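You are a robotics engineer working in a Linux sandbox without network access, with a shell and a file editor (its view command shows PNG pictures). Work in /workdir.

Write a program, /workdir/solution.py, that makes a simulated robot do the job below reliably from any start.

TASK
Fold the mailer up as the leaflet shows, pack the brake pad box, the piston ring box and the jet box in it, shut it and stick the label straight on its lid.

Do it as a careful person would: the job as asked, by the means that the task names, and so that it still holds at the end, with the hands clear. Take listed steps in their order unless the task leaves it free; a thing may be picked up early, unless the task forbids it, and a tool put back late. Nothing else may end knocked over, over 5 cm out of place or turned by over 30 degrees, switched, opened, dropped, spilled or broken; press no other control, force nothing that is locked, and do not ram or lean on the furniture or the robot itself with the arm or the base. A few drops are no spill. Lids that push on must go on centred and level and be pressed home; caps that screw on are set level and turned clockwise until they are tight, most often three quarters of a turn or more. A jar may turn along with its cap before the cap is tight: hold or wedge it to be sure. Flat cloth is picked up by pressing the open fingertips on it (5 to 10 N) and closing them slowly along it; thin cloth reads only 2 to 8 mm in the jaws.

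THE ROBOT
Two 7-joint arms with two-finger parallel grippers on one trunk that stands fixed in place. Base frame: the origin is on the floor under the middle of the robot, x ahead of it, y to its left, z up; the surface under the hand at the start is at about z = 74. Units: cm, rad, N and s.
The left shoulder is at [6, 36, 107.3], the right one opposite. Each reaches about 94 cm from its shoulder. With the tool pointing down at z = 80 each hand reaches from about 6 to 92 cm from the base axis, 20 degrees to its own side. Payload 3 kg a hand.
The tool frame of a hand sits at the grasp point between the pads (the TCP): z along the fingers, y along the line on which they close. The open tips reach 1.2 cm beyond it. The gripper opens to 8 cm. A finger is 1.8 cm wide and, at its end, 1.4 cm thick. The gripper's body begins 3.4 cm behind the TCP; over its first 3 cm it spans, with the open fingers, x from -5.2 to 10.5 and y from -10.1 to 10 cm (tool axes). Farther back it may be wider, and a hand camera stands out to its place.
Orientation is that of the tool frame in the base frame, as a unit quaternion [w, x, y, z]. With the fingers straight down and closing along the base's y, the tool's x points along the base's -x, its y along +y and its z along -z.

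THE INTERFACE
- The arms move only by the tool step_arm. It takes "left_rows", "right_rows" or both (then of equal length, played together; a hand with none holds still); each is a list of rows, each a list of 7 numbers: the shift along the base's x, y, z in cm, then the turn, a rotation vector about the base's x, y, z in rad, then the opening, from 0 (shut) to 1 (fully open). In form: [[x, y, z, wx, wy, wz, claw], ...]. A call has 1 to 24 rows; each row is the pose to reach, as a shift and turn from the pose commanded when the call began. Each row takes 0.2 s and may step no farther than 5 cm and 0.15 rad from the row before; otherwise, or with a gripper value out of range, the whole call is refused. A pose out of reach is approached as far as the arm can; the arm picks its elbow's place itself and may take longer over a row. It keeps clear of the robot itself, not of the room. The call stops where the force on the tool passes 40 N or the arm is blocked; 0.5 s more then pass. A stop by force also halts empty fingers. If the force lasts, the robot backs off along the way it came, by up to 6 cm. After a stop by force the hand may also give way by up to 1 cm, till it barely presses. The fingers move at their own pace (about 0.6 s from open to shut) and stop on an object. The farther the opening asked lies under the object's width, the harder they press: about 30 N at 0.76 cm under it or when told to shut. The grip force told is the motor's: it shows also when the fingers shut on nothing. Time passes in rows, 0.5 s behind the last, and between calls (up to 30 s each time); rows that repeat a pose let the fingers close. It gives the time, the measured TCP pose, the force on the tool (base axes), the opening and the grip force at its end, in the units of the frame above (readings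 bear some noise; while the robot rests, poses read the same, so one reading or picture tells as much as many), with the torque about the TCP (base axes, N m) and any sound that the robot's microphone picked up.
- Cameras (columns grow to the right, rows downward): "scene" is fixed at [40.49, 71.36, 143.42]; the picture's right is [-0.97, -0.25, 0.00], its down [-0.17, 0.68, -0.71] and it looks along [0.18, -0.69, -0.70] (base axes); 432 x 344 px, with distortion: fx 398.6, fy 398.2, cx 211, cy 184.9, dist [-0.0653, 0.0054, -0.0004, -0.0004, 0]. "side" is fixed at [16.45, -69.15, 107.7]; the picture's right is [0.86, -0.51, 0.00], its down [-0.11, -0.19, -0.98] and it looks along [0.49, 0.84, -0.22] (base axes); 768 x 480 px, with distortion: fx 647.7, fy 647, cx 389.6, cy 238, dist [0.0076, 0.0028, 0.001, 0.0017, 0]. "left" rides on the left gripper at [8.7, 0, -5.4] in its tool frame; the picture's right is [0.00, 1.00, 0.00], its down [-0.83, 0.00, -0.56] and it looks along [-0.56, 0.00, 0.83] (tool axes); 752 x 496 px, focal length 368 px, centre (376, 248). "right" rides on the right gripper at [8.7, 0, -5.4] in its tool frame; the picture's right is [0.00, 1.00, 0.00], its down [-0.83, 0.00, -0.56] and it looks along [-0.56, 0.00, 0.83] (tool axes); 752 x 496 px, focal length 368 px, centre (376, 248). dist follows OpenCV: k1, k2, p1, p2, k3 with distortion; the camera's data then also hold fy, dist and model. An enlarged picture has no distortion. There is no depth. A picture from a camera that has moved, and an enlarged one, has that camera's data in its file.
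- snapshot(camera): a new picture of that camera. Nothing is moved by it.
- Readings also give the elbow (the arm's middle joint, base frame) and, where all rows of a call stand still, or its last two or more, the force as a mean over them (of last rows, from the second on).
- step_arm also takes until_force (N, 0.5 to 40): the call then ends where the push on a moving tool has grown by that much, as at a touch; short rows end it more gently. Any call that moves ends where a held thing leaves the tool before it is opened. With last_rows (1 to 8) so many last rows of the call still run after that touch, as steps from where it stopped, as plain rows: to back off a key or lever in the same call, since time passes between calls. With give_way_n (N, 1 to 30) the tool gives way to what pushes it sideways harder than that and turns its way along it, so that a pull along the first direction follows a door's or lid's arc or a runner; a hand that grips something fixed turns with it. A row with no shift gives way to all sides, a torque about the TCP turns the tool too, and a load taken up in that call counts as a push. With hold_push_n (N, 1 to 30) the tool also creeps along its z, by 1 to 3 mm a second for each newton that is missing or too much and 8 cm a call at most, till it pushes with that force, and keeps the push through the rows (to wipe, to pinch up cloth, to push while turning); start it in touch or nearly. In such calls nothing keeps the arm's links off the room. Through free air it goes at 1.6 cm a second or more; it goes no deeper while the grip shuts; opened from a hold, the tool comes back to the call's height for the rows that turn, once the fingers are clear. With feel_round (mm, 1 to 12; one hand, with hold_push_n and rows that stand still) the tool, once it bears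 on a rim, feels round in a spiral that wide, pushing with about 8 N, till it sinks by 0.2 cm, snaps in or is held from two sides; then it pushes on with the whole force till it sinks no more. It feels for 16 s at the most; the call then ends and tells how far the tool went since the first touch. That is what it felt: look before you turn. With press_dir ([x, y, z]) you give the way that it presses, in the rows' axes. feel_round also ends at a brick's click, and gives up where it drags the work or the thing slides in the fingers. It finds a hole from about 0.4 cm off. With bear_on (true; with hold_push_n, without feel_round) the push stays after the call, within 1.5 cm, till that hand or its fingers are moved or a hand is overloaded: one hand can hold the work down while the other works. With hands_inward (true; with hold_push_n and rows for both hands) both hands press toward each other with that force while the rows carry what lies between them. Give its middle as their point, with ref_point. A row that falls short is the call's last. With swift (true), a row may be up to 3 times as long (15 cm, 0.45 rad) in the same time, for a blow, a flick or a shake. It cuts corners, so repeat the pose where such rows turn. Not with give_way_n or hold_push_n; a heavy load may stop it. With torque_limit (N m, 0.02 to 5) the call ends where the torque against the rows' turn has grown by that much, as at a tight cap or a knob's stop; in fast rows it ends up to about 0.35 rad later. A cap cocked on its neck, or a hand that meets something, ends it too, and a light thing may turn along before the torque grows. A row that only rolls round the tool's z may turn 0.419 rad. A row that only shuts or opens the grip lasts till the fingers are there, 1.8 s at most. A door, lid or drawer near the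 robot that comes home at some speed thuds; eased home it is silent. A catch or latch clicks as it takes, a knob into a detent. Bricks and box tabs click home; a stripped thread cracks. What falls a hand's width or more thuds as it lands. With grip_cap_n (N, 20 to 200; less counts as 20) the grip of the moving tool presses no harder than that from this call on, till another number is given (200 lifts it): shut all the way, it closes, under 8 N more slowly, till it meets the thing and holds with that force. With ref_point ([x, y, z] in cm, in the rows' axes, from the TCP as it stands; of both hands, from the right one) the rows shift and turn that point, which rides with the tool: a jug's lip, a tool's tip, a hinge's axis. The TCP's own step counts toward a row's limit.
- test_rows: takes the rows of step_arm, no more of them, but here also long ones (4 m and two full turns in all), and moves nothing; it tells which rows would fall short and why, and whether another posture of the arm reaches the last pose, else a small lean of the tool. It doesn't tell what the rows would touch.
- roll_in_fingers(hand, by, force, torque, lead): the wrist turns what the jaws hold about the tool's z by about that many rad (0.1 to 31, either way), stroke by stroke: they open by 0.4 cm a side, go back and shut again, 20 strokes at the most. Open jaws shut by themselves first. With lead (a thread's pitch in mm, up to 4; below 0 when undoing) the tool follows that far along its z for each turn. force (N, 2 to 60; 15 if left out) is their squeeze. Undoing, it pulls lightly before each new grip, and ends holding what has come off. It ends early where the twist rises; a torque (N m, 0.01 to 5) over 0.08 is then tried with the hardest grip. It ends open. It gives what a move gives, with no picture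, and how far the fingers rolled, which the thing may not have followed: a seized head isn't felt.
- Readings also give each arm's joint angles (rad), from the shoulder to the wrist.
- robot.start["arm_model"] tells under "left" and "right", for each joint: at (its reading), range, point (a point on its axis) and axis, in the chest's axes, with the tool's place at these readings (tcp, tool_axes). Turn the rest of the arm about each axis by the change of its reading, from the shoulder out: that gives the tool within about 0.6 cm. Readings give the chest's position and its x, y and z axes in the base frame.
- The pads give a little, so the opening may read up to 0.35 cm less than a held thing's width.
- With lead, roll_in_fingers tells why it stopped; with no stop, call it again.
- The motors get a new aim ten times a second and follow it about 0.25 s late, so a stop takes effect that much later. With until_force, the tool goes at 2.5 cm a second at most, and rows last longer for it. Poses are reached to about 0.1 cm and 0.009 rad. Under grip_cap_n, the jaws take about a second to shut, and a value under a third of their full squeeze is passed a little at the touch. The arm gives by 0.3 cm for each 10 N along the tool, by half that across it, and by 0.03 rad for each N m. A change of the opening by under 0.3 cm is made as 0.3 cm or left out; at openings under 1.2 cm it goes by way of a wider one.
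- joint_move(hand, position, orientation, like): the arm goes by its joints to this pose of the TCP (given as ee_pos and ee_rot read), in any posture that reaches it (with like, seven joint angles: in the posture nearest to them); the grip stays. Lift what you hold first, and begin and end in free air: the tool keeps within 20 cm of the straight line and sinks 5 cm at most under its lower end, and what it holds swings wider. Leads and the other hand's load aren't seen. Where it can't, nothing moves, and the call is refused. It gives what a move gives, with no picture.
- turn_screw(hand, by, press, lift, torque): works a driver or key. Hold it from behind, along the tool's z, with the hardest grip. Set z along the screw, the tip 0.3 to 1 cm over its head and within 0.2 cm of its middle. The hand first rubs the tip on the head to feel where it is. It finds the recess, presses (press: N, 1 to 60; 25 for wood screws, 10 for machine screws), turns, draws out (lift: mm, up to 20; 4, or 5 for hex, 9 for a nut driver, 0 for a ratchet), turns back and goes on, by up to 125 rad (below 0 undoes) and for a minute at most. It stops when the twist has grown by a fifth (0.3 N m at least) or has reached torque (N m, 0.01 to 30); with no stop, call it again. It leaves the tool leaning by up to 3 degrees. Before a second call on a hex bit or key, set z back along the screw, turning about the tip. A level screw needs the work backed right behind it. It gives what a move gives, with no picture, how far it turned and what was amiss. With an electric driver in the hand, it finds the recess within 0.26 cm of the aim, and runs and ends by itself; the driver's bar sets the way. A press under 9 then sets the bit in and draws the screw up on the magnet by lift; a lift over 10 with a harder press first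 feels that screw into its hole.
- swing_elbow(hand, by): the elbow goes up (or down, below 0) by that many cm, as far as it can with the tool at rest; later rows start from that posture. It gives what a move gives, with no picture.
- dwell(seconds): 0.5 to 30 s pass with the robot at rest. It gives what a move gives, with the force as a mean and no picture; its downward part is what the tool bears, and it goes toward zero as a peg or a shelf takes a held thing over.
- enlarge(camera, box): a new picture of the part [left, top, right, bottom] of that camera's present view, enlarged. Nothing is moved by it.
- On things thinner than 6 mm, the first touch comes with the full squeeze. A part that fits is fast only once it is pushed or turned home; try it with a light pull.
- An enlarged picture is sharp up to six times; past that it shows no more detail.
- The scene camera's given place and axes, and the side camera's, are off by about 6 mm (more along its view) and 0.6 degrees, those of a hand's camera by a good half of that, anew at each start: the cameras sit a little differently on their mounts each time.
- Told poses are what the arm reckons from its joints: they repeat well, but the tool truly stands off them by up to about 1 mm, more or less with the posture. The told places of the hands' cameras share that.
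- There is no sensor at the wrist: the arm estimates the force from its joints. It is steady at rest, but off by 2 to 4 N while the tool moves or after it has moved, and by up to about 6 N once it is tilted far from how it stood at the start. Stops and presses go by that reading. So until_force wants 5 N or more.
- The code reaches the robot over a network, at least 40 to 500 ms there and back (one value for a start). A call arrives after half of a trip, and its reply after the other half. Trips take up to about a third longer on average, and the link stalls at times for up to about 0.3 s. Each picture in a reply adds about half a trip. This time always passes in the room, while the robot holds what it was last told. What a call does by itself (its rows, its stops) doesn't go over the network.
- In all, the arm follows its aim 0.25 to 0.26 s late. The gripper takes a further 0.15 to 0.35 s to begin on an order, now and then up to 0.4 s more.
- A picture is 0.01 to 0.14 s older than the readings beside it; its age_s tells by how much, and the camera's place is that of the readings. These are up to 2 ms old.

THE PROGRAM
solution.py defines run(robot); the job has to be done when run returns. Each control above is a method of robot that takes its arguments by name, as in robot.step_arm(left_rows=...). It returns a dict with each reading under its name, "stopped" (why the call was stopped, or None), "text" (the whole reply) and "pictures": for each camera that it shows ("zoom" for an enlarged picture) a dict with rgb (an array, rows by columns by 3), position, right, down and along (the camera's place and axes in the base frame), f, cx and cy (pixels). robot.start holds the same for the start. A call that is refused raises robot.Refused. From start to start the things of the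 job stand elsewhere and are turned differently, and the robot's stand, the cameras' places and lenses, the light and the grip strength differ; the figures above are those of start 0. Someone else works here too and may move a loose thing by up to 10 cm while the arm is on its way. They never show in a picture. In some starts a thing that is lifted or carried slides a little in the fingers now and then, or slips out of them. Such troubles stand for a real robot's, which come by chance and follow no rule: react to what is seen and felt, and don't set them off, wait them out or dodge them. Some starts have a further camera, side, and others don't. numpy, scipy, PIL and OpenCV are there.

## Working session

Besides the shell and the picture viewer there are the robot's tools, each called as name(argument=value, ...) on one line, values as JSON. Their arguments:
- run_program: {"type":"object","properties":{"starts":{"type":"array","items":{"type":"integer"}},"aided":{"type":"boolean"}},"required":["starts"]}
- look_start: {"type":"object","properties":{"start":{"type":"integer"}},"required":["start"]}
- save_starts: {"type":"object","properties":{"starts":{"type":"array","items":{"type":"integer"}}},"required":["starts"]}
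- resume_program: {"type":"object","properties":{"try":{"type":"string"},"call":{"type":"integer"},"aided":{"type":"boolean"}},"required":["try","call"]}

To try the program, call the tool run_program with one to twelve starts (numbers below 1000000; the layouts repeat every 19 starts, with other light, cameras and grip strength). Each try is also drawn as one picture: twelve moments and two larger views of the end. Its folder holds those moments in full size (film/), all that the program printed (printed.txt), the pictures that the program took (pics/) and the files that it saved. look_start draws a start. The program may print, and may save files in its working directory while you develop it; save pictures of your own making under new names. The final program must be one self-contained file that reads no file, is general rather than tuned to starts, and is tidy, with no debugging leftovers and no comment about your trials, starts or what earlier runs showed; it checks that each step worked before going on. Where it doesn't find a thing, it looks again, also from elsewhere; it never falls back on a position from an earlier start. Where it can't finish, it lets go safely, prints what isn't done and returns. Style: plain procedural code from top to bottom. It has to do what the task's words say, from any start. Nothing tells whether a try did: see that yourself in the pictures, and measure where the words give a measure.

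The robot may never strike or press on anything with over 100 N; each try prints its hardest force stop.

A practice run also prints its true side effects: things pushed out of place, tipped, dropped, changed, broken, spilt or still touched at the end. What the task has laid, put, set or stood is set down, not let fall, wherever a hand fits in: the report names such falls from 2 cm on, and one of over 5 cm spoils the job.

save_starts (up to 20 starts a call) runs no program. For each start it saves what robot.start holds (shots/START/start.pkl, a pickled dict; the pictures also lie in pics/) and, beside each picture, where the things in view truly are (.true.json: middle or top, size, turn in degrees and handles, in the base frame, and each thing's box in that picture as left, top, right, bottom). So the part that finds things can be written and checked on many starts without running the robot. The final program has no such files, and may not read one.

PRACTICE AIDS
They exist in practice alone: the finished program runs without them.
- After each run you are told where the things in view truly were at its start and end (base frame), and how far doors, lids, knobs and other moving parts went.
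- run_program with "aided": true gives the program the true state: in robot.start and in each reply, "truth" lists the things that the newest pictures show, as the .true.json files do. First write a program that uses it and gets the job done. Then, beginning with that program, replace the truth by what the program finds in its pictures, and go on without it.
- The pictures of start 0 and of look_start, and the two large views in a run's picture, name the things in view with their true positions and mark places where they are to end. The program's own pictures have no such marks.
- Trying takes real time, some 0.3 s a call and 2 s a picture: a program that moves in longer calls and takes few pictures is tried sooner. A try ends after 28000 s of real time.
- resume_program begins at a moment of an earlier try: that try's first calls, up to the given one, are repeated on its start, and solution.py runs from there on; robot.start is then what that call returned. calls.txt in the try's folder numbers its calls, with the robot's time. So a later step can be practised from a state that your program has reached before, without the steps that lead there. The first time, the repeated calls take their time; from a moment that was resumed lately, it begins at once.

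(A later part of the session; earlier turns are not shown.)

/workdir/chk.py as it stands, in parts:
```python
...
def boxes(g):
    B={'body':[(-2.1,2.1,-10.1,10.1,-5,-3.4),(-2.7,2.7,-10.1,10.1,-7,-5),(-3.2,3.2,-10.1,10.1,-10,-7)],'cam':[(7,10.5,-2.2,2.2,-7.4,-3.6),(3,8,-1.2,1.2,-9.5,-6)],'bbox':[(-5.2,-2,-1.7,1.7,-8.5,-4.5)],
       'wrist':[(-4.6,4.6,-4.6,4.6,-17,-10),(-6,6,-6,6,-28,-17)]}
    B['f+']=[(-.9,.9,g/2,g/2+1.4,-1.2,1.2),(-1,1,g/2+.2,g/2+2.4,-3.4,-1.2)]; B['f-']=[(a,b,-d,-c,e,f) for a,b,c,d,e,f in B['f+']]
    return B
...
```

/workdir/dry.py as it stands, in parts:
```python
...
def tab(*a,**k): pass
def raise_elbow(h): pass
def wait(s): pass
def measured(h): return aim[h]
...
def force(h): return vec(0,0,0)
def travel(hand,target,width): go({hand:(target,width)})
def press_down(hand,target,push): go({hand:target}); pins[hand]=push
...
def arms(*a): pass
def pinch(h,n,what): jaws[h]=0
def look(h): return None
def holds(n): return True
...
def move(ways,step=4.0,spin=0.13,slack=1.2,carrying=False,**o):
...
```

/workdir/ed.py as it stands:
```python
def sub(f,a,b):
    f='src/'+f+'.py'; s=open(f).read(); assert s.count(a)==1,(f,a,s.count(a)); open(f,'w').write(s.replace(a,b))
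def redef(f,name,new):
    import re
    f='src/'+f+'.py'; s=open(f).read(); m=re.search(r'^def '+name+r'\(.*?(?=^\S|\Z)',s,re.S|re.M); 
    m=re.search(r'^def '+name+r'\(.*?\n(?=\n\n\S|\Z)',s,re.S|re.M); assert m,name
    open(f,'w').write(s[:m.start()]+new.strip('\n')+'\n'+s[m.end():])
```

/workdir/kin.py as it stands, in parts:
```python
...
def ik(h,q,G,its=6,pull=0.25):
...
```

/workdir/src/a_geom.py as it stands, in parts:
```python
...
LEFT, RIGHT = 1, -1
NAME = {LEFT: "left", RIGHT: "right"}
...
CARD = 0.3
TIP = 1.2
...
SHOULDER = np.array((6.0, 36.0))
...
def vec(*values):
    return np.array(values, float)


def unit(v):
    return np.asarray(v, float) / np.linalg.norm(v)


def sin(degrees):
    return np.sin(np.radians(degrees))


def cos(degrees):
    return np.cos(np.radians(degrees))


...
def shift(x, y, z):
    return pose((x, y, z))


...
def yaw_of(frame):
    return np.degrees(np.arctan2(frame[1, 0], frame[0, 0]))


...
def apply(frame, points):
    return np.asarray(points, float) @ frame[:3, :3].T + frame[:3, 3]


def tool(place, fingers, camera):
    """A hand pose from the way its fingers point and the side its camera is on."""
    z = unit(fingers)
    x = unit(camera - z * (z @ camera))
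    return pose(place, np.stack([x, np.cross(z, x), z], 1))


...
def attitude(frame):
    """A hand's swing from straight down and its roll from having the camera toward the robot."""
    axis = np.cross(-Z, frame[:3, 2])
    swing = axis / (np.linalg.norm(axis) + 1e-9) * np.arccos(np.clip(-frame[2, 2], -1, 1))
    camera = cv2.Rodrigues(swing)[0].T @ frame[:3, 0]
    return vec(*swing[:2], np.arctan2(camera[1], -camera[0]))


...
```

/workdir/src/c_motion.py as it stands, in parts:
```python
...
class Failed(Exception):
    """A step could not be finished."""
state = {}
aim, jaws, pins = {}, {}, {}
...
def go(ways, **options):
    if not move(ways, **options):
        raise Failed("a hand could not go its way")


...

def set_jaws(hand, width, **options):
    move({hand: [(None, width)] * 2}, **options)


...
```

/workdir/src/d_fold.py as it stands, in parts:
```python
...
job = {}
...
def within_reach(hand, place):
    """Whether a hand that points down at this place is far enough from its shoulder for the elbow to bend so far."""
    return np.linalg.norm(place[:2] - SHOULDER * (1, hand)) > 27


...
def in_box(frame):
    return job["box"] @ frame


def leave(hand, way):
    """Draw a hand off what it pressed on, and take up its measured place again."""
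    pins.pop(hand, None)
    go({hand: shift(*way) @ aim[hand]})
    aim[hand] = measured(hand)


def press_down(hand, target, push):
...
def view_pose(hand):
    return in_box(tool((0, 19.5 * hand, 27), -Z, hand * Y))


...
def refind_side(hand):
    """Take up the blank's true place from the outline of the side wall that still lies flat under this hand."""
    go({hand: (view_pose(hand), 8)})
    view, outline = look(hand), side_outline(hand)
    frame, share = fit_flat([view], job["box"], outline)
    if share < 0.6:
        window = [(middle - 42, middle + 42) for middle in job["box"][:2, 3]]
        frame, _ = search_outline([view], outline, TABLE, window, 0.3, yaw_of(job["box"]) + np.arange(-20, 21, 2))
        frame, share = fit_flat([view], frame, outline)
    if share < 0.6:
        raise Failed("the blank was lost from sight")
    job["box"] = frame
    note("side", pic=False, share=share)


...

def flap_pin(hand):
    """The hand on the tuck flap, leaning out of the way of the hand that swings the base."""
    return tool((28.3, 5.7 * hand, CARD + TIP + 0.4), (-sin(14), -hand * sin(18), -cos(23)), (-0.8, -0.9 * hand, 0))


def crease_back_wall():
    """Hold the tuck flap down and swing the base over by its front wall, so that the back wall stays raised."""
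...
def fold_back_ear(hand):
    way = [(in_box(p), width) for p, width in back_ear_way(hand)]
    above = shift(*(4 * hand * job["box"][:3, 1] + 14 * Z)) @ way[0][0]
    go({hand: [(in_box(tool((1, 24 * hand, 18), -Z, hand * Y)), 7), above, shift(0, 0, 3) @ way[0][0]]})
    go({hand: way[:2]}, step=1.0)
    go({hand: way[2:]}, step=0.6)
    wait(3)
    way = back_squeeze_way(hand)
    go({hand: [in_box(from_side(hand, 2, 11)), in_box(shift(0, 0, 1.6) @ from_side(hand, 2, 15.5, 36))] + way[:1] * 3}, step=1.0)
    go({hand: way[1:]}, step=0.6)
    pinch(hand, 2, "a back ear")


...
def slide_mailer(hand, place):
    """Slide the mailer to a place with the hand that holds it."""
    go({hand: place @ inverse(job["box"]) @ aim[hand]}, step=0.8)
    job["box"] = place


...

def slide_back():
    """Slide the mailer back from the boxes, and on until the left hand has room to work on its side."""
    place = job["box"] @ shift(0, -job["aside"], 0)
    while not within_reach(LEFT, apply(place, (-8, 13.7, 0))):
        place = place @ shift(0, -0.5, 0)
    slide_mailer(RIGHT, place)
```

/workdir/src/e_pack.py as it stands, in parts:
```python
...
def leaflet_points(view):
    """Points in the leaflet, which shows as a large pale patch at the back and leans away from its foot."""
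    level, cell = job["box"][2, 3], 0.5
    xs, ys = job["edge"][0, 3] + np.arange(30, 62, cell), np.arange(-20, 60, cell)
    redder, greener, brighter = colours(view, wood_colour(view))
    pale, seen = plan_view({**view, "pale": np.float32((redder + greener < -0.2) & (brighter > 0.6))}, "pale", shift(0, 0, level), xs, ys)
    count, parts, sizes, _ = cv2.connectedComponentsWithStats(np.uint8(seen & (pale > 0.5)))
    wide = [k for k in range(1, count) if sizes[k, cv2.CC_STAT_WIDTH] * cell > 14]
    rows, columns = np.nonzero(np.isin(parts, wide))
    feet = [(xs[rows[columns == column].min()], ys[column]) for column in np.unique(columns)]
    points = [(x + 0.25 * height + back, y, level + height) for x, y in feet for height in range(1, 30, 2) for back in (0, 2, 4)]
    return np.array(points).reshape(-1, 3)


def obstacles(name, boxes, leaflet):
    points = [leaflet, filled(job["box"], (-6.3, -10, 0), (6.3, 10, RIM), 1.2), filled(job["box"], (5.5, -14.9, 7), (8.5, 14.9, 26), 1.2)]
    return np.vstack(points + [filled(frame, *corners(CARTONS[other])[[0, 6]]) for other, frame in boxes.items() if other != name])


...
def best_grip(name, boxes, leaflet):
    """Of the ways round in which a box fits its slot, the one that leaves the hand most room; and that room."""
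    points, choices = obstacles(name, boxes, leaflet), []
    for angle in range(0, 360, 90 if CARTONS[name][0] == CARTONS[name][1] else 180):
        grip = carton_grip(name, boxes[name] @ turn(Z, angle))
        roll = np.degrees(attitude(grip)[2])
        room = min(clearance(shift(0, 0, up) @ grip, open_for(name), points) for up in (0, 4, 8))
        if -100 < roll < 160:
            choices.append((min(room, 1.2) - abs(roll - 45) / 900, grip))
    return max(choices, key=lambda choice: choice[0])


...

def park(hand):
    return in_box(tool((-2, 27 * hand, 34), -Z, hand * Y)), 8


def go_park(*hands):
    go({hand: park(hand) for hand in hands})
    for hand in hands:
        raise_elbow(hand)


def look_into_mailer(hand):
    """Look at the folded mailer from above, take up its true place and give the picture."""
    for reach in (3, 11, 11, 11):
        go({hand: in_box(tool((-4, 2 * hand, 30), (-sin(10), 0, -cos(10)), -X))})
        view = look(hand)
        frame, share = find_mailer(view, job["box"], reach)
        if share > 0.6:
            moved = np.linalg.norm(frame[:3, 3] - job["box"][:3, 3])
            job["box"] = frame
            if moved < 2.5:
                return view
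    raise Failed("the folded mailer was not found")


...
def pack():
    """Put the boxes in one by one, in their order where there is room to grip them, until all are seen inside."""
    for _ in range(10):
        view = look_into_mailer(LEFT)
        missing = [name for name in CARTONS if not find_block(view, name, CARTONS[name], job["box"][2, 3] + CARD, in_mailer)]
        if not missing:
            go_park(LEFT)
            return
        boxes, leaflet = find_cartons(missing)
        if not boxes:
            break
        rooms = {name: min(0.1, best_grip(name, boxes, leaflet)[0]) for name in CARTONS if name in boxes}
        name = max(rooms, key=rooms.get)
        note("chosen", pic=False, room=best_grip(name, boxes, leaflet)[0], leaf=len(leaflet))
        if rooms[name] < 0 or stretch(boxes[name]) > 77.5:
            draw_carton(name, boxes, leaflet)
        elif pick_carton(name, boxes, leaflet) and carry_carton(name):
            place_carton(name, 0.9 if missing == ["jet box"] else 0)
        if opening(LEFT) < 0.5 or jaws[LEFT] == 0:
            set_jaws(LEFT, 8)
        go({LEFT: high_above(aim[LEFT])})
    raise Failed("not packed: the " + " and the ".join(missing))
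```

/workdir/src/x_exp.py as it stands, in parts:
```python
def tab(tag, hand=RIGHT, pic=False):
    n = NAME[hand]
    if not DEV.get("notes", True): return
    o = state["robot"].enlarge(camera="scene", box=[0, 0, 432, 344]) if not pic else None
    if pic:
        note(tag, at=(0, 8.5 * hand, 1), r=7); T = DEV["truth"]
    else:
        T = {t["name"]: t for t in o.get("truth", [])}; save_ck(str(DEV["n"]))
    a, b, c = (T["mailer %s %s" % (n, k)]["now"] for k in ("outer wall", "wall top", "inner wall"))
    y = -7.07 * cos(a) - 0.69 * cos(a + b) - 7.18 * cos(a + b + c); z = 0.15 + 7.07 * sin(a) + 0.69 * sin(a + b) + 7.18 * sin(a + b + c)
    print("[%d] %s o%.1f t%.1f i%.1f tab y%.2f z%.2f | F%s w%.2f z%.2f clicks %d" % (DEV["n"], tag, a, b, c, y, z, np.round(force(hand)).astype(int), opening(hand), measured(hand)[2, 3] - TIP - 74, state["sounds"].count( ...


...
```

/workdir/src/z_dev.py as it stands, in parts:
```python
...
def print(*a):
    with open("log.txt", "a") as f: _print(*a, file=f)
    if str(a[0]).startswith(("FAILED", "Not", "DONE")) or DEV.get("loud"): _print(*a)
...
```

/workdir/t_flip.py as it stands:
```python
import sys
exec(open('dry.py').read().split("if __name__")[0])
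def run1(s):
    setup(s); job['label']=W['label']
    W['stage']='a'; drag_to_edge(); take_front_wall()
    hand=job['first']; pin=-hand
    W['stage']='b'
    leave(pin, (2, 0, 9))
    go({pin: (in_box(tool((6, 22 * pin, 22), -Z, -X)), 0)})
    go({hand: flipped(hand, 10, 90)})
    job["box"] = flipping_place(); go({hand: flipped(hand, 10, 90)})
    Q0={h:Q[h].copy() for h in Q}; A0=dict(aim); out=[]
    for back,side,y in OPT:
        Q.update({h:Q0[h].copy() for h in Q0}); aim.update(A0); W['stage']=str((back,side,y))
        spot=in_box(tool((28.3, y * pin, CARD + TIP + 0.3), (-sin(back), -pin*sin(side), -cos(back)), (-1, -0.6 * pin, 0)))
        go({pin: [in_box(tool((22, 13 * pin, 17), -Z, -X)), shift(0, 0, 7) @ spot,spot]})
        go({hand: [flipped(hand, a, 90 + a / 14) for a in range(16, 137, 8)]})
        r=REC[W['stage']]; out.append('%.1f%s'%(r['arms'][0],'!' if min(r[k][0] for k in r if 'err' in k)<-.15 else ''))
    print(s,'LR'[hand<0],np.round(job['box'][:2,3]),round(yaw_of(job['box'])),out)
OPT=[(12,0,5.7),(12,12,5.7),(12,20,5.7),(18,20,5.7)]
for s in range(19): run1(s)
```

View /workdir/v/sc.jpg

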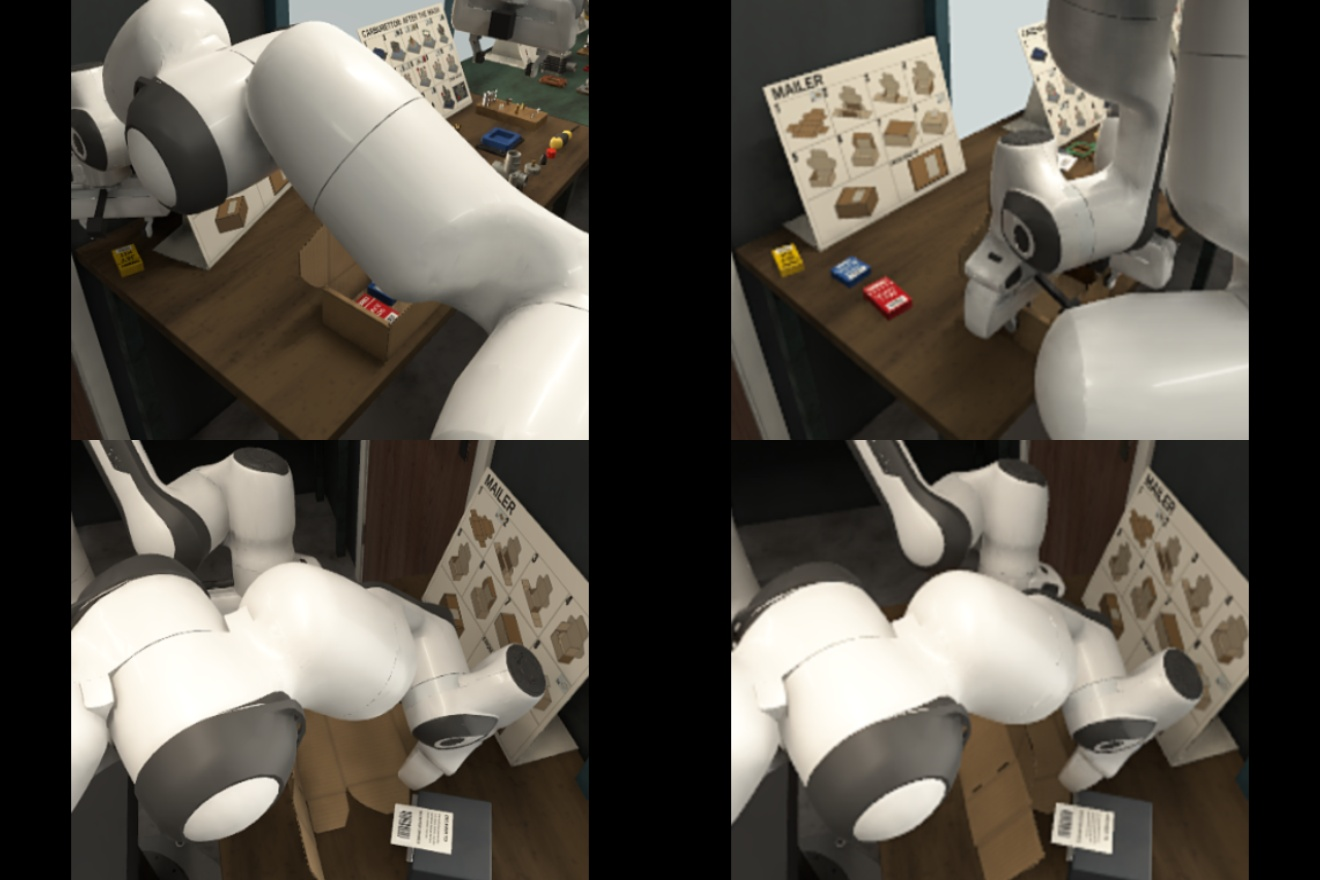

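```bash
cd /workdir; python3 - <<'E'
from ed import *
import re
s=open('src/c_motion.py').read()
a=s.index('def travel('); b=s.index('def set_jaws(')
s=s[:a]+'''def by_joints(hand, target):
    """Go to a pose in free air by the joints, in the arm's plainest posture with its elbow up."""
    x, y = target[:2, 3] - SHOULDER * (1, hand)
    heading = -hand * np.arctan2(y, x)
    turned = Rotation.from_matrix(target[:3, :3]).as_quat()
    arms("before")
    state["reply"] = state["robot"].joint_move(
        hand=NAME[hand], position=target[:3, 3].tolist(), orientation=np.roll(turned, 1).tolist(),
        like=[heading, -0.5, 0, 2.6, 0, 0.9, heading - hand * attitude(target)[2]])
    aim[hand] = measured(hand)
    arms("by joints")


def park(hand):
    return in_box(tool((-2, 27 * hand, 34), -Z, hand * Y)), 8


def unwind(hand):
    """Where an arm's elbow has swung far round on its way, take the free hand aside and bring the elbow back up."""
    if not -1.1 < state["reply"][NAME[hand] + "_joint angles"][2] < 0.7:
        move({hand: park(hand)})
        by_joints(hand, park(hand)[0])


def go_park(*hands):
    move({hand: park(hand) for hand in hands})
    for hand in hands:
        unwind(hand)


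def travel(hand, target, width):
    """Bring a free hand to a pose in the air; where a joint runs into its end, go on by the joints."""
    unwind(hand)
    if move({hand: (target, width)}):
        return
    if state["reply"]["stopped"]:
        raise Failed("a hand met something on its way")
    by_joints(hand, target)
    go({hand: (target, width)})


'''+s[b:]
a=s.index('def raise_elbow('); b=s.index('def look(')
s=s[:a]+s[b:]
open('src/c_motion.py','w').write(s)
s=open('src/e_pack.py').read()
a=s.index('def park('); b=s.index('def look_into_mailer(')
s=s[:a]+s[b:]
open('src/e_pack.py','w').write(s)
sub('d_fold',"    raise_elbow(hand)\n","")
redef('d_fold','leave','''
def leave(hand, way):
    """Draw a hand off what it pressed on, and take up its measured place again."""
    pins.pop(hand, None)
    go({hand: shift(*way) @ aim[hand]}, slack=2.5)
    aim[hand] = measured(hand)
''')
redef('d_fold','flap_pin','''
def flap_pin(hand):
    """The hand on the tuck flap, leaning away from the hand that swings the base; the right one spares the feeder."""
    fingers, camera = ((0, -sin(18), -cos(18)), (-0.5, -0.9, 0)) if hand == LEFT else ((-sin(12), sin(4), -1), (-1, 0.6, 0))
    return tool((28.3, 6.1 * hand, CARD + TIP + 0.3), fingers, camera)
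''')
sub('d_fold',"    go({hand: (view_pose(hand), 8)})\n    view, outline","    travel(hand, view_pose(hand), 8)\n    view, outline")
sub('d_fold',"""    go({hand: [(in_box(tool((1, 24 * hand, 18), -Z, hand * Y)), 7), above,""","""    unwind(hand)
    go({hand: [(in_box(tool((1, 24 * hand, 18), -Z, hand * Y)), 7), above,""")
redef('d_fold','slide_back','''
def slide_back():
    """Slide the mailer back from the boxes, and on until the left hand has room to work on its side."""
    place = job["box"] @ shift(max(0, 38 - job["box"][0, 3]), -job["aside"], 0)
    while not within_reach(LEFT, apply(place, (-8, 13.7, 0))):
        place = place @ shift(0, -0.5, 0)
    slide_mailer(RIGHT, place)
''')
sub('e_pack',"    points = [(x + 0.25 * height + back, y, level + height) for x, y in feet for height in range(1, 30, 2) for back in (0, 2, 4)]",
"    points = [(x + 0.25 * height + back, y + askew * height, level + height)\n              for x, y in feet for height in range(1, 30, 2) for back, askew in ((0, 0), (2, 0.1), (2, -0.1), (4, 0))]")
sub('e_pack','''    points, choices = obstacles(name, boxes, leaflet), []
''','''    points, choices = obstacles(name, boxes, leaflet), []
    wrist = boxes[name][:3, 3] + vec(*(8.8 * unit(SHOULDER - boxes[name][:2, 3])), 26)
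    wrist_room = min(np.linalg.norm(leaflet - wrist, axis=1) - 8.5, default=9)
''')
sub('e_pack',"choices.append((min(room, 1.2) -","choices.append((min(room, wrist_room, 1.2) -")
sub('e_pack',"min(0.1, best_grip","min(0.2, best_grip")
sub('e_pack',"if rooms[name] < 0 or","if rooms[name] < 0.2 or")
sub('e_pack','''        view = look_into_mailer(LEFT)
        missing''','''        unwind(LEFT)
        view = look_into_mailer(LEFT)
        missing''')
sub('x_exp','''    a, b, c = (T["mailer %s %s" % (n, k)]["now"] for k''','''    a, b, c = (T.get("mailer %s %s" % (n, k), {"now": 0})["now"] for k''')
s=open('dry.py').read()
s=s.replace("def raise_elbow(h): pass","""def unwind(h):
    if not -1.1<Q[h][2]<0.7:
        move({h:park(h)}); G=park(h)[0]; x,y=G[:2,3]-SHOULDER*(1,h); hd=-h*np.arctan2(y,x); Q[h],e=ik(h,np.array([hd,-.5,0,2.6,0,.9,hd-h*attitude(G)[2]]),G)""")
open('dry.py','w').write(s)
s=open('t_flip.py').read()
s=s.replace("spot=in_box(tool((28.3, y * pin, CARD + TIP + 0.3), (-sin(back), -pin*sin(side), -cos(back)), (-1, -0.6 * pin, 0)))","spot=in_box(flap_pin(pin))").replace("OPT=[(12,0,5.7),(12,12,5.7),(12,20,5.7),(18,20,5.7)]","OPT=[(0,0,0)]").replace("print(s,'LR'[hand<0],np.round(job['box'][:2,3]),round(yaw_of(job['box'])),out)","print(s,'LR'[hand<0],out[0],end='; ')")
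open('t_flip.py','w').write(s)
E
python3 t_flip.py; echo; python3 dry.py "(1,9,11,16,17,18,15)" 2>&1 | grep -v "^   [a-z_]*[(A-Z)]*: \([LR]j[0-9]=[^ ]* \?\)*$" | cut -c1-200
```

```text
0 L 7.2; 1 R 8.7; 2 R 8.1; 3 L 7.0; 4 R 8.0; 5 R 8.7; 6 R 7.8; 7 R 7.4; 8 R 8.3; 9 R 6.3; 10 L 7.2; 11 R 7.1; 12 L 7.2; 13 R 7.8; 14 L 7.2; 15 R 6.7; 16 R 9.1; 17 L 7.2; 18 R 8.3; 
1 edge 36 y -2 first -1 aside 3.5
9 edge 26 y 12 first -1 aside 0.0
   take_front_wall: Rplat=-0.16@take_front_w:816
11 edge 26 y 9 first -1 aside 6.5
   take_front_wall: Rplat=0.01@take_front_w:816
16 edge 26 y -2 first -1 aside 4.0
   take_front_wall: Rerr=-1.47@take_front_w:816 Rj4=0.00@take_front_w:815 Rplat=1.29@take_front_w:816 Rj6=0.00@take_front_w:815
   fold_front_ears: Rerr=-0.72@travel:17 Rj4=0.00@travel:17 Rj7=0.00@travel:17 Rj1=0.00@fold_front_e:925
17 edge 26 y 4 first 1 aside 0.0
   take_front_wall: Lplat=0.22@take_front_w:816
18 edge 26 y 1 first -1 aside 6.5
   take_front_wall: Rj4=0.02@take_front_w:815 Rplat=-0.16@take_front_w:816 Rj6=0.00@take_front_w:816
   fold_front_ears: Lj4=0.01@pin_side_wal:872 Rerr=-0.46@travel:17 Rj4=0.00@travel:17 Rj7=0.00@travel:17 Rj1=0.00@fold_front_e:925
   draw jet box
   draw jet box
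15 edge 31 y 7 first -1 aside 0.0
```

```bash
cd /workdir; python3 build.py ".." "{'cam':'scene','boxes':True}"
```

```text
(no output)
```

run_program(starts=[8,9,12,15,1,18], aided=true)

```text
start 8: the program ran to its end; ended at 888 s after 431 calls; force stops 0; side effects: parcel lid is still touched; parcel right dust is still touched; picture: runs/069_start8/film.png
truly, at the start (base frame, cm): mailer middle [45.6, -2.4, 74.1], turned -100.0 degrees; brake pad box middle [70.9, 18.4, 74.9], turned -85.0 degrees; mailer inside top [45.9, -2.5, 74.3], turned -100.0 degrees; piston ring box middle [78.8, 4.8, 74.8], turned 106.0 degrees; jet box middle [85.3, 19.2, 74.8], turned -116.0 degrees; label middle [68.5, -32.7, 81.5], turned -121.0 degrees; mailer right back ear middle [52.9, -16.1, 74.1], turned to 0.0 degrees (shut 90.0, open 0.0); mailer left inner wall middle [49.2, 18.4, 74.1], turned to 0.0 degrees (shut 90.0, open 0.0); mailer right outer wall middle [43.3, -15.6, 74.1], turned to 0.0 degrees (shut 90.0, open 0.0); mailer right wall top middle [42.6, -19.4, 74.1], turned to 0.0 degrees (shut 90.0, open 0.0); mailer right inner wall middle [41.9, -23.2, 74.1], turned to 0.0 degrees (shut 90.0, open 0.0); mailer left wall top middle [48.5, 14.6, 74.1], turned to 0.0 degrees (shut 90.0, open 0.0); mailer right lid wing middle [62.6, -16.9, 74.1], turned to 0.0 degrees (shut 90.0, open 0.0); mailer back wall middle [55.1, -4.0, 74.1], turned to -0.0 degrees (shut 90.0, open 0.0); mailer left outer wall middle [47.9, 10.8, 74.1], turned to 0.0 degrees (shut 90.0, open 0.0); mailer right front ear middle [34.0, -12.8, 74.1], turned to -0.0 degrees (shut 90.0, open 0.0)
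truly, at the end (base frame, cm): mailer middle [46.3, -1.7, 74.1], turned -92.0 degrees; brake pad box middle [46.5, 2.4, 75.2], turned -92.0 degrees; mailer inside top [46.7, -1.7, 74.3], turned -92.0 degrees; piston ring box middle [49.1, -5.0, 75.1], turned 177.0 degrees; jet box middle [44.1, -4.5, 75.1], turned -3.0 degrees; label middle [68.5, -32.7, 81.5], turned -121.0 degrees; mailer right lid wing middle [51.9, -8.0, 87.3], turned to 172.0 degrees (shut 90.0, open 0.0); mailer lid middle [52.5, -2.0, 87.2], turned to 0.0 degrees (shut 90.0, open 0.0); mailer tuck flap middle [52.5, -2.0, 96.4], turned to -0.3 degrees (shut 90.0, open 0.0); mailer right wall top middle [46.0, -11.2, 81.3], turned to 89.2 degrees (shut 90.0, open 0.0); mailer right back ear middle [49.4, -11.4, 77.6], turned to 89.7 degrees (shut 90.0, open 0.0); mailer right inner wall middle [46.0, -10.9, 77.8], turned to 90.2 degrees (shut 90.0, open 0.0); mailer right outer wall middle [46.0, -11.6, 77.7], turned to 89.6 degrees (shut 90.0, open 0.0); mailer back wall middle [52.5, -2.0, 77.7], turned to 89.9 degrees (shut 90.0, open 0.0); mailer right front ear middle [42.6, -11.1, 77.6], turned to 89.7 degrees (shut 90.0, open 0.0); mailer left lid wing middle [50.2, 6.2, 87.3], turned to 102.9 degrees (shut 90.0, open 0.0)
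truly, parts that move: mailer right back ear turns from 90 (shut) to 0 (open) degrees: 0 at the start, 0 to 172 on the way, 89.7 at the end; mailer left inner wall turns from 90 (shut) to 0 (open) degrees: 0 at the start, 0 to 111.3 on the way, 90.3 at the end; mailer right outer wall turns from 90 (shut) to 0 (open) degrees: 0 at the start, -0.5 to 90.6 on the way, 89.6 at the end; mailer right wall top turns from 90 (shut) to 0 (open) degrees: 0 at the start, -0.3 to 98.4 on the way, 89.2 at the end; mailer right inner wall turns from 90 (shut) to 0 (open) degrees: 0 at the start, 0 to 108.9 on the way, 90.2 at the end; mailer left wall top turns from 90 (shut) to 0 (open) degrees: 0 at the start, -0.3 to 99.2 on the way, 89.1 at the end; mailer right lid wing turns from 90 (shut) to 0 (open) degrees: 0 at the start, -4.2 to 172 on the way, 172 at the end; mailer back wall turns from 90 (shut) to 0 (open) degrees: -0 at the start, -0 to 133.3 on the way, 89.9 at the end
FAILED in fold_flap(LEFT) a hand could not go its way [1459, 563]

start 9: the program ran to its end; ended at 801 s after 377 calls; force stops 0; side effects: parcel flap is still touched; jet box was let fall 3 cm into its place; picture: runs/069_start9/film.png
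truly, at the start (base frame, cm): mailer middle [36.4, 14.7, 74.1], turned -100.0 degrees; brake pad box middle [54.9, 31.3, 74.9], turned -80.0 degrees; mailer inside top [36.8, 14.7, 74.3], turned -100.0 degrees; piston ring box middle [70.5, 35.0, 74.8], turned 149.0 degrees; jet box middle [69.9, 25.4, 74.8], turned 162.0 degrees; label middle [53.0, -18.5, 81.5], turned -111.0 degrees; label feeder middle [56.7, -20.0, 77.7], turned -111.0 degrees; mailer left inner wall middle [40.1, 35.5, 74.1], turned to 0.0 degrees (shut 90.0, open 0.0); mailer leaflet middle [82.4, 7.5, 88.5], turned -91.0 degrees; mailer left wall top middle [39.4, 31.8, 74.1], turned to 0.0 degrees (shut 90.0, open 0.0); mailer right lid wing middle [53.4, 0.2, 74.1], turned to 0.0 degrees (shut 90.0, open 0.0); mailer left outer wall middle [38.8, 27.9, 74.1], turned to 0.0 degrees (shut 90.0, open 0.0); mailer left back ear middle [48.0, 25.1, 74.1], turned to 0.0 degrees (shut 90.0, open 0.0); mailer tuck flap middle [64.4, 9.8, 74.1], turned to -0.0 degrees (shut 90.0, open 0.0); mailer right back ear middle [43.7, 1.0, 74.1], turned to 0.0 degrees (shut 90.0, open 0.0); mailer left front ear middle [29.1, 28.5, 74.1], turned to -0.0 degrees (shut 90.0, open 0.0)
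truly, at the end (base frame, cm): mailer middle [29.2, 8.3, 74.3], turned -35.0 degrees; brake pad box middle [26.0, 10.7, 75.2], turned -35.0 degrees; mailer inside top [29.5, 8.7, 74.4], turned -35.0 degrees; piston ring box middle [33.1, 8.5, 75.3], turned -125.0 degrees; jet box middle [30.2, 30.7, 74.8], turned 104.0 degrees; label middle [53.0, -18.5, 81.5], turned -111.0 degrees; mailer left lid wing middle [22.7, 19.3, 87.2], turned to 1.0 degrees (shut 90.0, open 0.0); mailer left back ear middle [23.3, 16.5, 77.5], turned to 89.9 degrees (shut 90.0, open 0.0); mailer back wall middle [32.6, 13.3, 77.9], turned to 91.1 degrees (shut 90.0, open 0.0); mailer lid middle [32.0, 12.8, 87.4], turned to 4.3 degrees (shut 90.0, open 0.0); mailer left wall top middle [21.2, 13.8, 81.1], turned to 88.9 degrees (shut 90.0, open 0.0); mailer left outer wall middle [21.1, 14.0, 77.6], turned to 89.6 degrees (shut 90.0, open 0.0); mailer left inner wall middle [21.6, 13.6, 77.7], turned to 90.5 degrees (shut 90.0, open 0.0); mailer left front ear middle [19.4, 11.0, 77.4], turned to 90.0 degrees (shut 90.0, open 0.0); mailer tuck flap middle [31.1, 12.0, 96.5], turned to 1.9 degrees (shut 90.0, open 0.0); mailer right back ear middle [38.8, 5.6, 77.9], turned to 89.8 degrees (shut 90.0, open 0.0)
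truly, parts that move: mailer left inner wall turns from 90 (shut) to 0 (open) degrees: 0 at the start, 0 to 114.8 on the way, 90.5 at the end; mailer left wall top turns from 90 (shut) to 0 (open) degrees: 0 at the start, -0.3 to 99.2 on the way, 88.9 at the end; mailer right lid wing turns from 90 (shut) to 0 (open) degrees: 0 at the start, 0 to 0.2 on the way, 0.2 at the end; mailer left outer wall turns from 90 (shut) to 0 (open) degrees: 0 at the start, -1.2 to 90.7 on the way, 89.6 at the end; mailer left back ear turns from 90 (shut) to 0 (open) degrees: 0 at the start, 0 to 172 on the way, 89.9 at the end; mailer tuck flap turns from 90 (shut) to 0 (open) degrees: -0 at the start, -0.6 to 1.9 on the way, 1.9 at the end; mailer right back ear turns from 90 (shut) to 0 (open) degrees: 0 at the start, 0 to 172 on the way, 89.8 at the end; mailer left front ear turns from 90 (shut) to 0 (open) degrees: -0 at the start, -46.7 to 172 on the way, 90 at the end
FAILED in pack a hand could not go its way [1361, 563]

start 12: the program ran to its end; ended at 1083 s after 478 calls; force stops 2, the hardest at 40 N; side effects: parcel label is still touched; parcel lid is still touched; picture: runs/069_start12/film.png
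truly, at the start (base frame, cm): mailer middle [48.9, -6.3, 74.1], turned -84.0 degrees; brake pad box middle [52.3, 29.1, 74.9], turned 95.0 degrees; mailer inside top [49.3, -6.2, 74.3], turned -84.0 degrees; piston ring box middle [69.8, 26.4, 74.8], turned 37.0 degrees; jet box middle [60.2, 16.7, 74.8], turned -85.0 degrees; label middle [60.5, -26.0, 81.5], turned -115.0 degrees; mailer right outer wall middle [50.3, -19.6, 74.1], turned to 0.0 degrees (shut 90.0, open 0.0); mailer right wall top middle [50.7, -23.5, 74.1], turned to 0.0 degrees (shut 90.0, open 0.0); mailer right back ear middle [59.7, -17.4, 74.1], turned to 0.0 degrees (shut 90.0, open 0.0); mailer left inner wall middle [46.6, 14.7, 74.2], turned to -0.0 degrees (shut 90.0, open 0.0); mailer left lid wing middle [66.8, 7.1, 74.2], turned to 0.0 degrees (shut 90.0, open 0.0); mailer left back ear middle [57.1, 7.0, 74.1], turned to 0.0 degrees (shut 90.0, open 0.0); label feeder middle [64.2, -27.7, 77.7], turned -115.0 degrees; mailer right front ear middle [40.7, -19.5, 74.1], turned to -0.0 degrees (shut 90.0, open 0.0); mailer right inner wall middle [51.2, -27.3, 74.1], turned to 0.0 degrees (shut 90.0, open 0.0); mailer back wall middle [58.5, -5.2, 74.1], turned to -0.0 degrees (shut 90.0, open 0.0)
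truly, at the end (base frame, cm): mailer middle [46.2, 3.8, 74.1], turned -91.0 degrees; brake pad box middle [46.1, 8.0, 75.2], turned 86.0 degrees; mailer inside top [46.6, 3.8, 74.3], turned -91.0 degrees; piston ring box middle [49.0, 0.3, 75.1], turned 85.0 degrees; jet box middle [43.8, 1.4, 75.1], turned -4.0 degrees; label middle [46.5, 1.9, 82.8], turned -92.0 degrees; mailer lid middle [46.3, 3.8, 82.0], turned to 82.3 degrees (shut 90.0, open 0.0); mailer tuck flap middle [40.4, 3.9, 79.5], turned to 96.6 degrees (shut 90.0, open 0.0); mailer back wall middle [52.3, 3.6, 77.7], turned to 91.0 degrees (shut 90.0, open 0.0); mailer right lid wing middle [45.8, -4.3, 79.4], turned to 103.1 degrees (shut 90.0, open 0.0); mailer front wall middle [40.0, 3.9, 77.7], turned to 89.5 degrees (shut 90.0, open 0.0); mailer right wall top middle [46.0, -5.7, 81.3], turned to 87.6 degrees (shut 90.0, open 0.0); mailer right back ear middle [49.3, -5.8, 77.5], turned to 89.8 degrees (shut 90.0, open 0.0); mailer right inner wall middle [46.0, -5.4, 77.8], turned to 91.8 degrees (shut 90.0, open 0.0); mailer right outer wall middle [46.0, -6.1, 77.7], turned to 89.6 degrees (shut 90.0, open 0.0); mailer right front ear middle [42.6, -5.6, 77.6], turned to 89.9 degrees (shut 90.0, open 0.0)
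truly, parts that move: mailer right outer wall turns from 90 (shut) to 0 (open) degrees: 0 at the start, -0.4 to 90.7 on the way, 89.6 at the end; mailer right wall top turns from 90 (shut) to 0 (open) degrees: 0 at the start, -0.3 to 99.1 on the way, 87.6 at the end; mailer right back ear turns from 90 (shut) to 0 (open) degrees: 0 at the start, 0 to 172 on the way, 89.8 at the end; mailer left inner wall turns from 90 (shut) to 0 (open) degrees: -0 at the start, -0 to 106.6 on the way, 91.4 at the end; mailer left lid wing turns from 90 (shut) to 0 (open) degrees: 0 at the start, -6.9 to 172 on the way, 103.2 at the end; mailer left back ear turns from 90 (shut) to 0 (open) degrees: 0 at the start, 0 to 172 on the way, 90 at the end; mailer right front ear turns from 90 (shut) to 0 (open) degrees: -0 at the start, -49.6 to 172 on the way, 89.9 at the end; mailer right inner wall turns from 90 (shut) to 0 (open) degrees: 0 at the start, 0 to 110.3 on the way, 91.8 at the end
FAILED in lay_label a hand could not go its way [1541, 563]

start 15: the program ran to its end; ended at 747 s after 360 calls; force stops 0; side effects: parcel pads on the floor; picture: runs/069_start15/film.png
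truly, at the start (base frame, cm): mailer middle [43.2, 6.8, 74.1], turned -109.0 degrees; brake pad box middle [60.4, 23.3, 74.9], turned -96.0 degrees; mailer inside top [43.6, 6.7, 74.3], turned -109.0 degrees; piston ring box middle [70.8, 23.2, 74.8], turned -87.0 degrees; jet box middle [82.4, 29.2, 74.8], turned 73.0 degrees; label middle [60.0, -25.7, 81.5], turned -76.0 degrees; label feeder middle [63.9, -24.7, 77.7], turned -76.0 degrees; mailer right lid wing middle [57.8, -10.2, 74.1], turned to 0.0 degrees (shut 90.0, open 0.0); mailer right back ear middle [48.3, -7.9, 74.1], turned to 0.0 degrees (shut 90.0, open 0.0); mailer left inner wall middle [50.0, 26.8, 74.1], turned to 0.0 degrees (shut 90.0, open 0.0); mailer right wall top middle [37.7, -9.6, 74.1], turned to 0.0 degrees (shut 90.0, open 0.0); mailer right inner wall middle [36.4, -13.2, 74.1], turned to 0.0 degrees (shut 90.0, open 0.0); mailer right outer wall middle [38.9, -5.9, 74.1], turned to 0.0 degrees (shut 90.0, open 0.0); mailer left wall top middle [48.7, 23.2, 74.1], turned to 0.0 degrees (shut 90.0, open 0.0); mailer lid middle [61.4, 0.6, 74.1], turned to -0.0 degrees (shut 90.0, open 0.0); mailer back wall middle [52.4, 3.7, 74.1], turned to -0.0 degrees (shut 90.0, open 0.0)
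truly, at the end (base frame, cm): mailer middle [25.7, -1.5, 10.7], turned -44.0 degrees; brake pad box middle [52.1, 6.1, 0.9], turned -93.0 degrees; mailer inside top [25.7, -1.4, 10.3], turned -44.0 degrees; piston ring box middle [37.5, 1.2, 2.7], turned -147.0 degrees; jet box middle [36.7, 3.7, 74.8], turned -179.0 degrees; label middle [60.0, -25.7, 81.5], turned -76.0 degrees; label feeder middle [63.9, -24.7, 77.7], turned -76.0 degrees; washed carburettor body middle [40.6, -45.5, 78.1], turned -90.0 degrees; washed float bowl middle [53.0, -45.5, 75.8], turned -90.0 degrees
truly, parts that move: mailer right lid wing turns from 90 (shut) to 0 (open) degrees: 0 at the start, -5.3 to 0.1 on the way, -0.8 at the end; mailer right back ear turns from 90 (shut) to 0 (open) degrees: 0 at the start, 0 to 172 on the way, 89.7 at the end; mailer left inner wall turns from 90 (shut) to 0 (open) degrees: 0 at the start, 0 to 112.6 on the way, 91.6 at the end; mailer right wall top turns from 90 (shut) to 0 (open) degrees: 0 at the start, -0.3 to 98.7 on the way, 89.1 at the end; mailer right inner wall turns from 90 (shut) to 0 (open) degrees: 0 at the start, 0 to 107.8 on the way, 90.3 at the end; mailer right outer wall turns from 90 (shut) to 0 (open) degrees: 0 at the start, -0.4 to 90.5 on the way, 89.6 at the end; mailer left wall top turns from 90 (shut) to 0 (open) degrees: 0 at the start, -0.3 to 99.2 on the way, 88.7 at the end; mailer lid turns from 90 (shut) to 0 (open) degrees: -0 at the start, -7.7 to 2.7 on the way, 1.5 at the end
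FAILED in pack the folded mailer was not found [1344, 1264]

start 1: the program ran to its end; ended at 1072 s after 495 calls; force stops 0; side effects: none; picture: runs/069_start1/film.png
truly, at the start (base frame, cm): mailer middle [47.1, -10.3, 74.1], turned -109.0 degrees; brake pad box middle [66.4, 17.9, 74.9], turned 38.0 degrees; mailer inside top [47.5, -10.5, 74.3], turned -109.0 degrees; piston ring box middle [81.3, 20.3, 74.8], turned -135.0 degrees; jet box middle [65.6, 5.8, 74.8], turned -105.0 degrees; label middle [64.3, -38.9, 81.5], turned -89.0 degrees; mailer right lid wing middle [61.7, -27.4, 74.1], turned to 0.0 degrees (shut 90.0, open 0.0); mailer right back ear middle [52.2, -25.1, 74.1], turned to 0.0 degrees (shut 90.0, open 0.0); label feeder middle [68.3, -38.9, 77.7], turned -89.0 degrees; mailer right wall top middle [41.5, -26.7, 74.1], turned to 0.0 degrees (shut 90.0, open 0.0); mailer right outer wall middle [42.8, -23.0, 74.1], turned to 0.0 degrees (shut 90.0, open 0.0); mailer right inner wall middle [40.3, -30.3, 74.1], turned to 0.0 degrees (shut 90.0, open 0.0); mailer lid middle [65.3, -16.6, 74.1], turned to -0.0 degrees (shut 90.0, open 0.0); mailer back wall middle [56.3, -13.5, 74.1], turned to -0.0 degrees (shut 90.0, open 0.0); mailer tuck flap middle [74.0, -19.6, 74.1], turned to -0.0 degrees (shut 90.0, open 0.0); washed float bowl middle [58.0, -55.5, 75.8], turned -90.0 degrees
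truly, at the end (base frame, cm): mailer middle [45.9, -2.4, 74.1], turned -92.0 degrees; brake pad box middle [46.3, 1.5, 75.2], turned 87.0 degrees; mailer inside top [46.3, -2.4, 74.3], turned -92.0 degrees; piston ring box middle [48.7, -5.6, 75.1], turned -94.0 degrees; jet box middle [43.7, -5.2, 75.1], turned -2.0 degrees; label middle [45.7, -4.1, 81.2], turned -91.0 degrees; mailer right wall top middle [45.6, -11.9, 81.3], turned to 88.7 degrees (shut 90.0, open 0.0); mailer left wall top middle [46.2, 7.1, 81.3], turned to 89.2 degrees (shut 90.0, open 0.0); mailer right outer wall middle [45.6, -12.2, 77.7], turned to 89.6 degrees (shut 90.0, open 0.0); mailer left outer wall middle [46.2, 7.4, 77.7], turned to 89.6 degrees (shut 90.0, open 0.0); mailer right front ear middle [42.2, -11.8, 77.6], turned to 89.6 degrees (shut 90.0, open 0.0); mailer right lid wing middle [45.8, -10.5, 78.4], turned to 103.1 degrees (shut 90.0, open 0.0); mailer right inner wall middle [45.6, -11.5, 77.8], turned to 90.8 degrees (shut 90.0, open 0.0); mailer left front ear middle [42.8, 7.2, 77.6], turned to 90.0 degrees (shut 90.0, open 0.0); mailer left lid wing middle [46.3, 5.7, 78.4], turned to 102.7 degrees (shut 90.0, open 0.0); mailer left inner wall middle [46.2, 6.7, 77.8], turned to 90.2 degrees (shut 90.0, open 0.0)
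truly, parts that move: mailer right lid wing turns from 90 (shut) to 0 (open) degrees: 0 at the start, -5.1 to 172 on the way, 103.1 at the end; mailer right back ear turns from 90 (shut) to 0 (open) degrees: 0 at the start, 0 to 172 on the way, 89.6 at the end; mailer right wall top turns from 90 (shut) to 0 (open) degrees: 0 at the start, -0.3 to 98.3 on the way, 88.7 at the end; mailer right outer wall turns from 90 (shut) to 0 (open) degrees: 0 at the start, -0.3 to 90.5 on the way, 89.6 at the end; mailer right inner wall turns from 90 (shut) to 0 (open) degrees: 0 at the start, 0 to 110.5 on the way, 90.8 at the end; mailer lid turns from 90 (shut) to 0 (open) degrees: -0 at the start, -7.7 to 91.5 on the way, 91.5 at the end; mailer back wall turns from 90 (shut) to 0 (open) degrees: -0 at the start, -0 to 133.3 on the way, 90.7 at the end; mailer tuck flap turns from 90 (shut) to 0 (open) degrees: -0 at the start, -1.1 to 113.3 on the way, 88.1 at the end
DONE 495

start 18: the program ran to its end; ended at 763 s after 358 calls; force stops 1, the hardest at 40 N; side effects: none; picture: runs/069_start18/film.png
truly, at the start (base frame, cm): mailer middle [36.3, -1.9, 74.1], turned -100.0 degrees; brake pad box middle [52.8, 22.4, 74.9], turned -3.0 degrees; mailer inside top [36.7, -1.9, 74.3], turned -100.0 degrees; piston ring box middle [65.9, 21.7, 74.8], turned -139.0 degrees; jet box middle [59.7, 13.0, 74.8], turned -101.0 degrees; label middle [51.9, -28.8, 81.5], turned -112.0 degrees; label feeder middle [55.6, -30.3, 77.7], turned -112.0 degrees; mailer right lid wing middle [53.3, -16.4, 74.1], turned to 0.0 degrees (shut 90.0, open 0.0); mailer right back ear middle [43.6, -15.6, 74.1], turned to 0.0 degrees (shut 90.0, open 0.0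); mailer lid middle [55.2, -5.2, 74.1], turned to -0.0 degrees (shut 90.0, open 0.0); mailer tuck flap middle [64.3, -6.8, 74.1], turned to -0.0 degrees (shut 90.0, open 0.0); mailer right wall top middle [33.3, -18.9, 74.1], turned to 0.0 degrees (shut 90.0, open 0.0); mailer back wall middle [45.9, -3.6, 74.1], turned to -0.0 degrees (shut 90.0, open 0.0); mailer right inner wall middle [32.6, -22.7, 74.1], turned to 0.0 degrees (shut 90.0, open 0.0); mailer right outer wall middle [34.0, -15.1, 74.1], turned to 0.0 degrees (shut 90.0, open 0.0); mailer left inner wall middle [39.9, 18.9, 74.1], turned to 0.0 degrees (shut 90.0, open 0.0)
truly, at the end (base frame, cm): mailer middle [38.3, -1.9, 74.1], turned -87.0 degrees; brake pad box middle [52.8, 22.4, 74.9], turned -3.0 degrees; mailer inside top [38.7, -1.9, 74.3], turned -87.0 degrees; piston ring box middle [65.9, 21.7, 74.8], turned -139.0 degrees; jet box middle [59.7, 13.0, 74.8], turned -101.0 degrees; label middle [51.9, -28.8, 81.5], turned -112.0 degrees; mailer right lid wing middle [45.3, -12.9, 87.3], turned to -0.8 degrees (shut 90.0, open 0.0); mailer tuck flap middle [45.0, -1.5, 96.4], turned to 0.0 degrees (shut 90.0, open 0.0); mailer right wall top middle [38.8, -11.4, 81.3], turned to 89.4 degrees (shut 90.0, open 0.0); mailer left lid wing middle [44.2, 9.8, 87.3], turned to -0.9 degrees (shut 90.0, open 0.0); mailer right outer wall middle [38.8, -11.7, 77.7], turned to 89.6 degrees (shut 90.0, open 0.0); mailer lid middle [44.7, -1.6, 87.2], turned to -1.0 degrees (shut 90.0, open 0.0); mailer right front ear middle [35.4, -11.5, 77.6], turned to 89.9 degrees (shut 90.0, open 0.0); mailer right inner wall middle [38.8, -11.0, 77.8], turned to 90.0 degrees (shut 90.0, open 0.0); label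 feeder middle [55.6, -30.3, 77.7], turned -112.0 degrees; mailer right back ear middle [42.2, -11.2, 77.6], turned to 89.7 degrees (shut 90.0, open 0.0)
truly, parts that move: mailer right lid wing turns from 90 (shut) to 0 (open) degrees: 0 at the start, -5.3 to 0.1 on the way, -0.8 at the end; mailer right back ear turns from 90 (shut) to 0 (open) degrees: 0 at the start, 0 to 172 on the way, 89.7 at the end; mailer lid turns from 90 (shut) to 0 (open) degrees: -0 at the start, -7.4 to 2.9 on the way, -1 at the end; mailer tuck flap turns from 90 (shut) to 0 (open) degrees: -0 at the start, -0 to 0.1 on the way, 0 at the end; mailer right wall top turns from 90 (shut) to 0 (open) degrees: 0 at the start, -0.3 to 99.3 on the way, 89.4 at the end; mailer back wall turns from 90 (shut) to 0 (open) degrees: -0 at the start, -0 to 133.3 on the way, 89.4 at the end; mailer right inner wall turns from 90 (shut) to 0 (open) degrees: 0 at the start, -0.1 to 106.5 on the way, 90 at the end; mailer right outer wall turns from 90 (shut) to 0 (open) degrees: 0 at the start, -0.1 to 90.5 on the way, 89.6 at the end
FAILED in pack not packed: the brake pad box and the piston ring box and the jet box [1362]
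```

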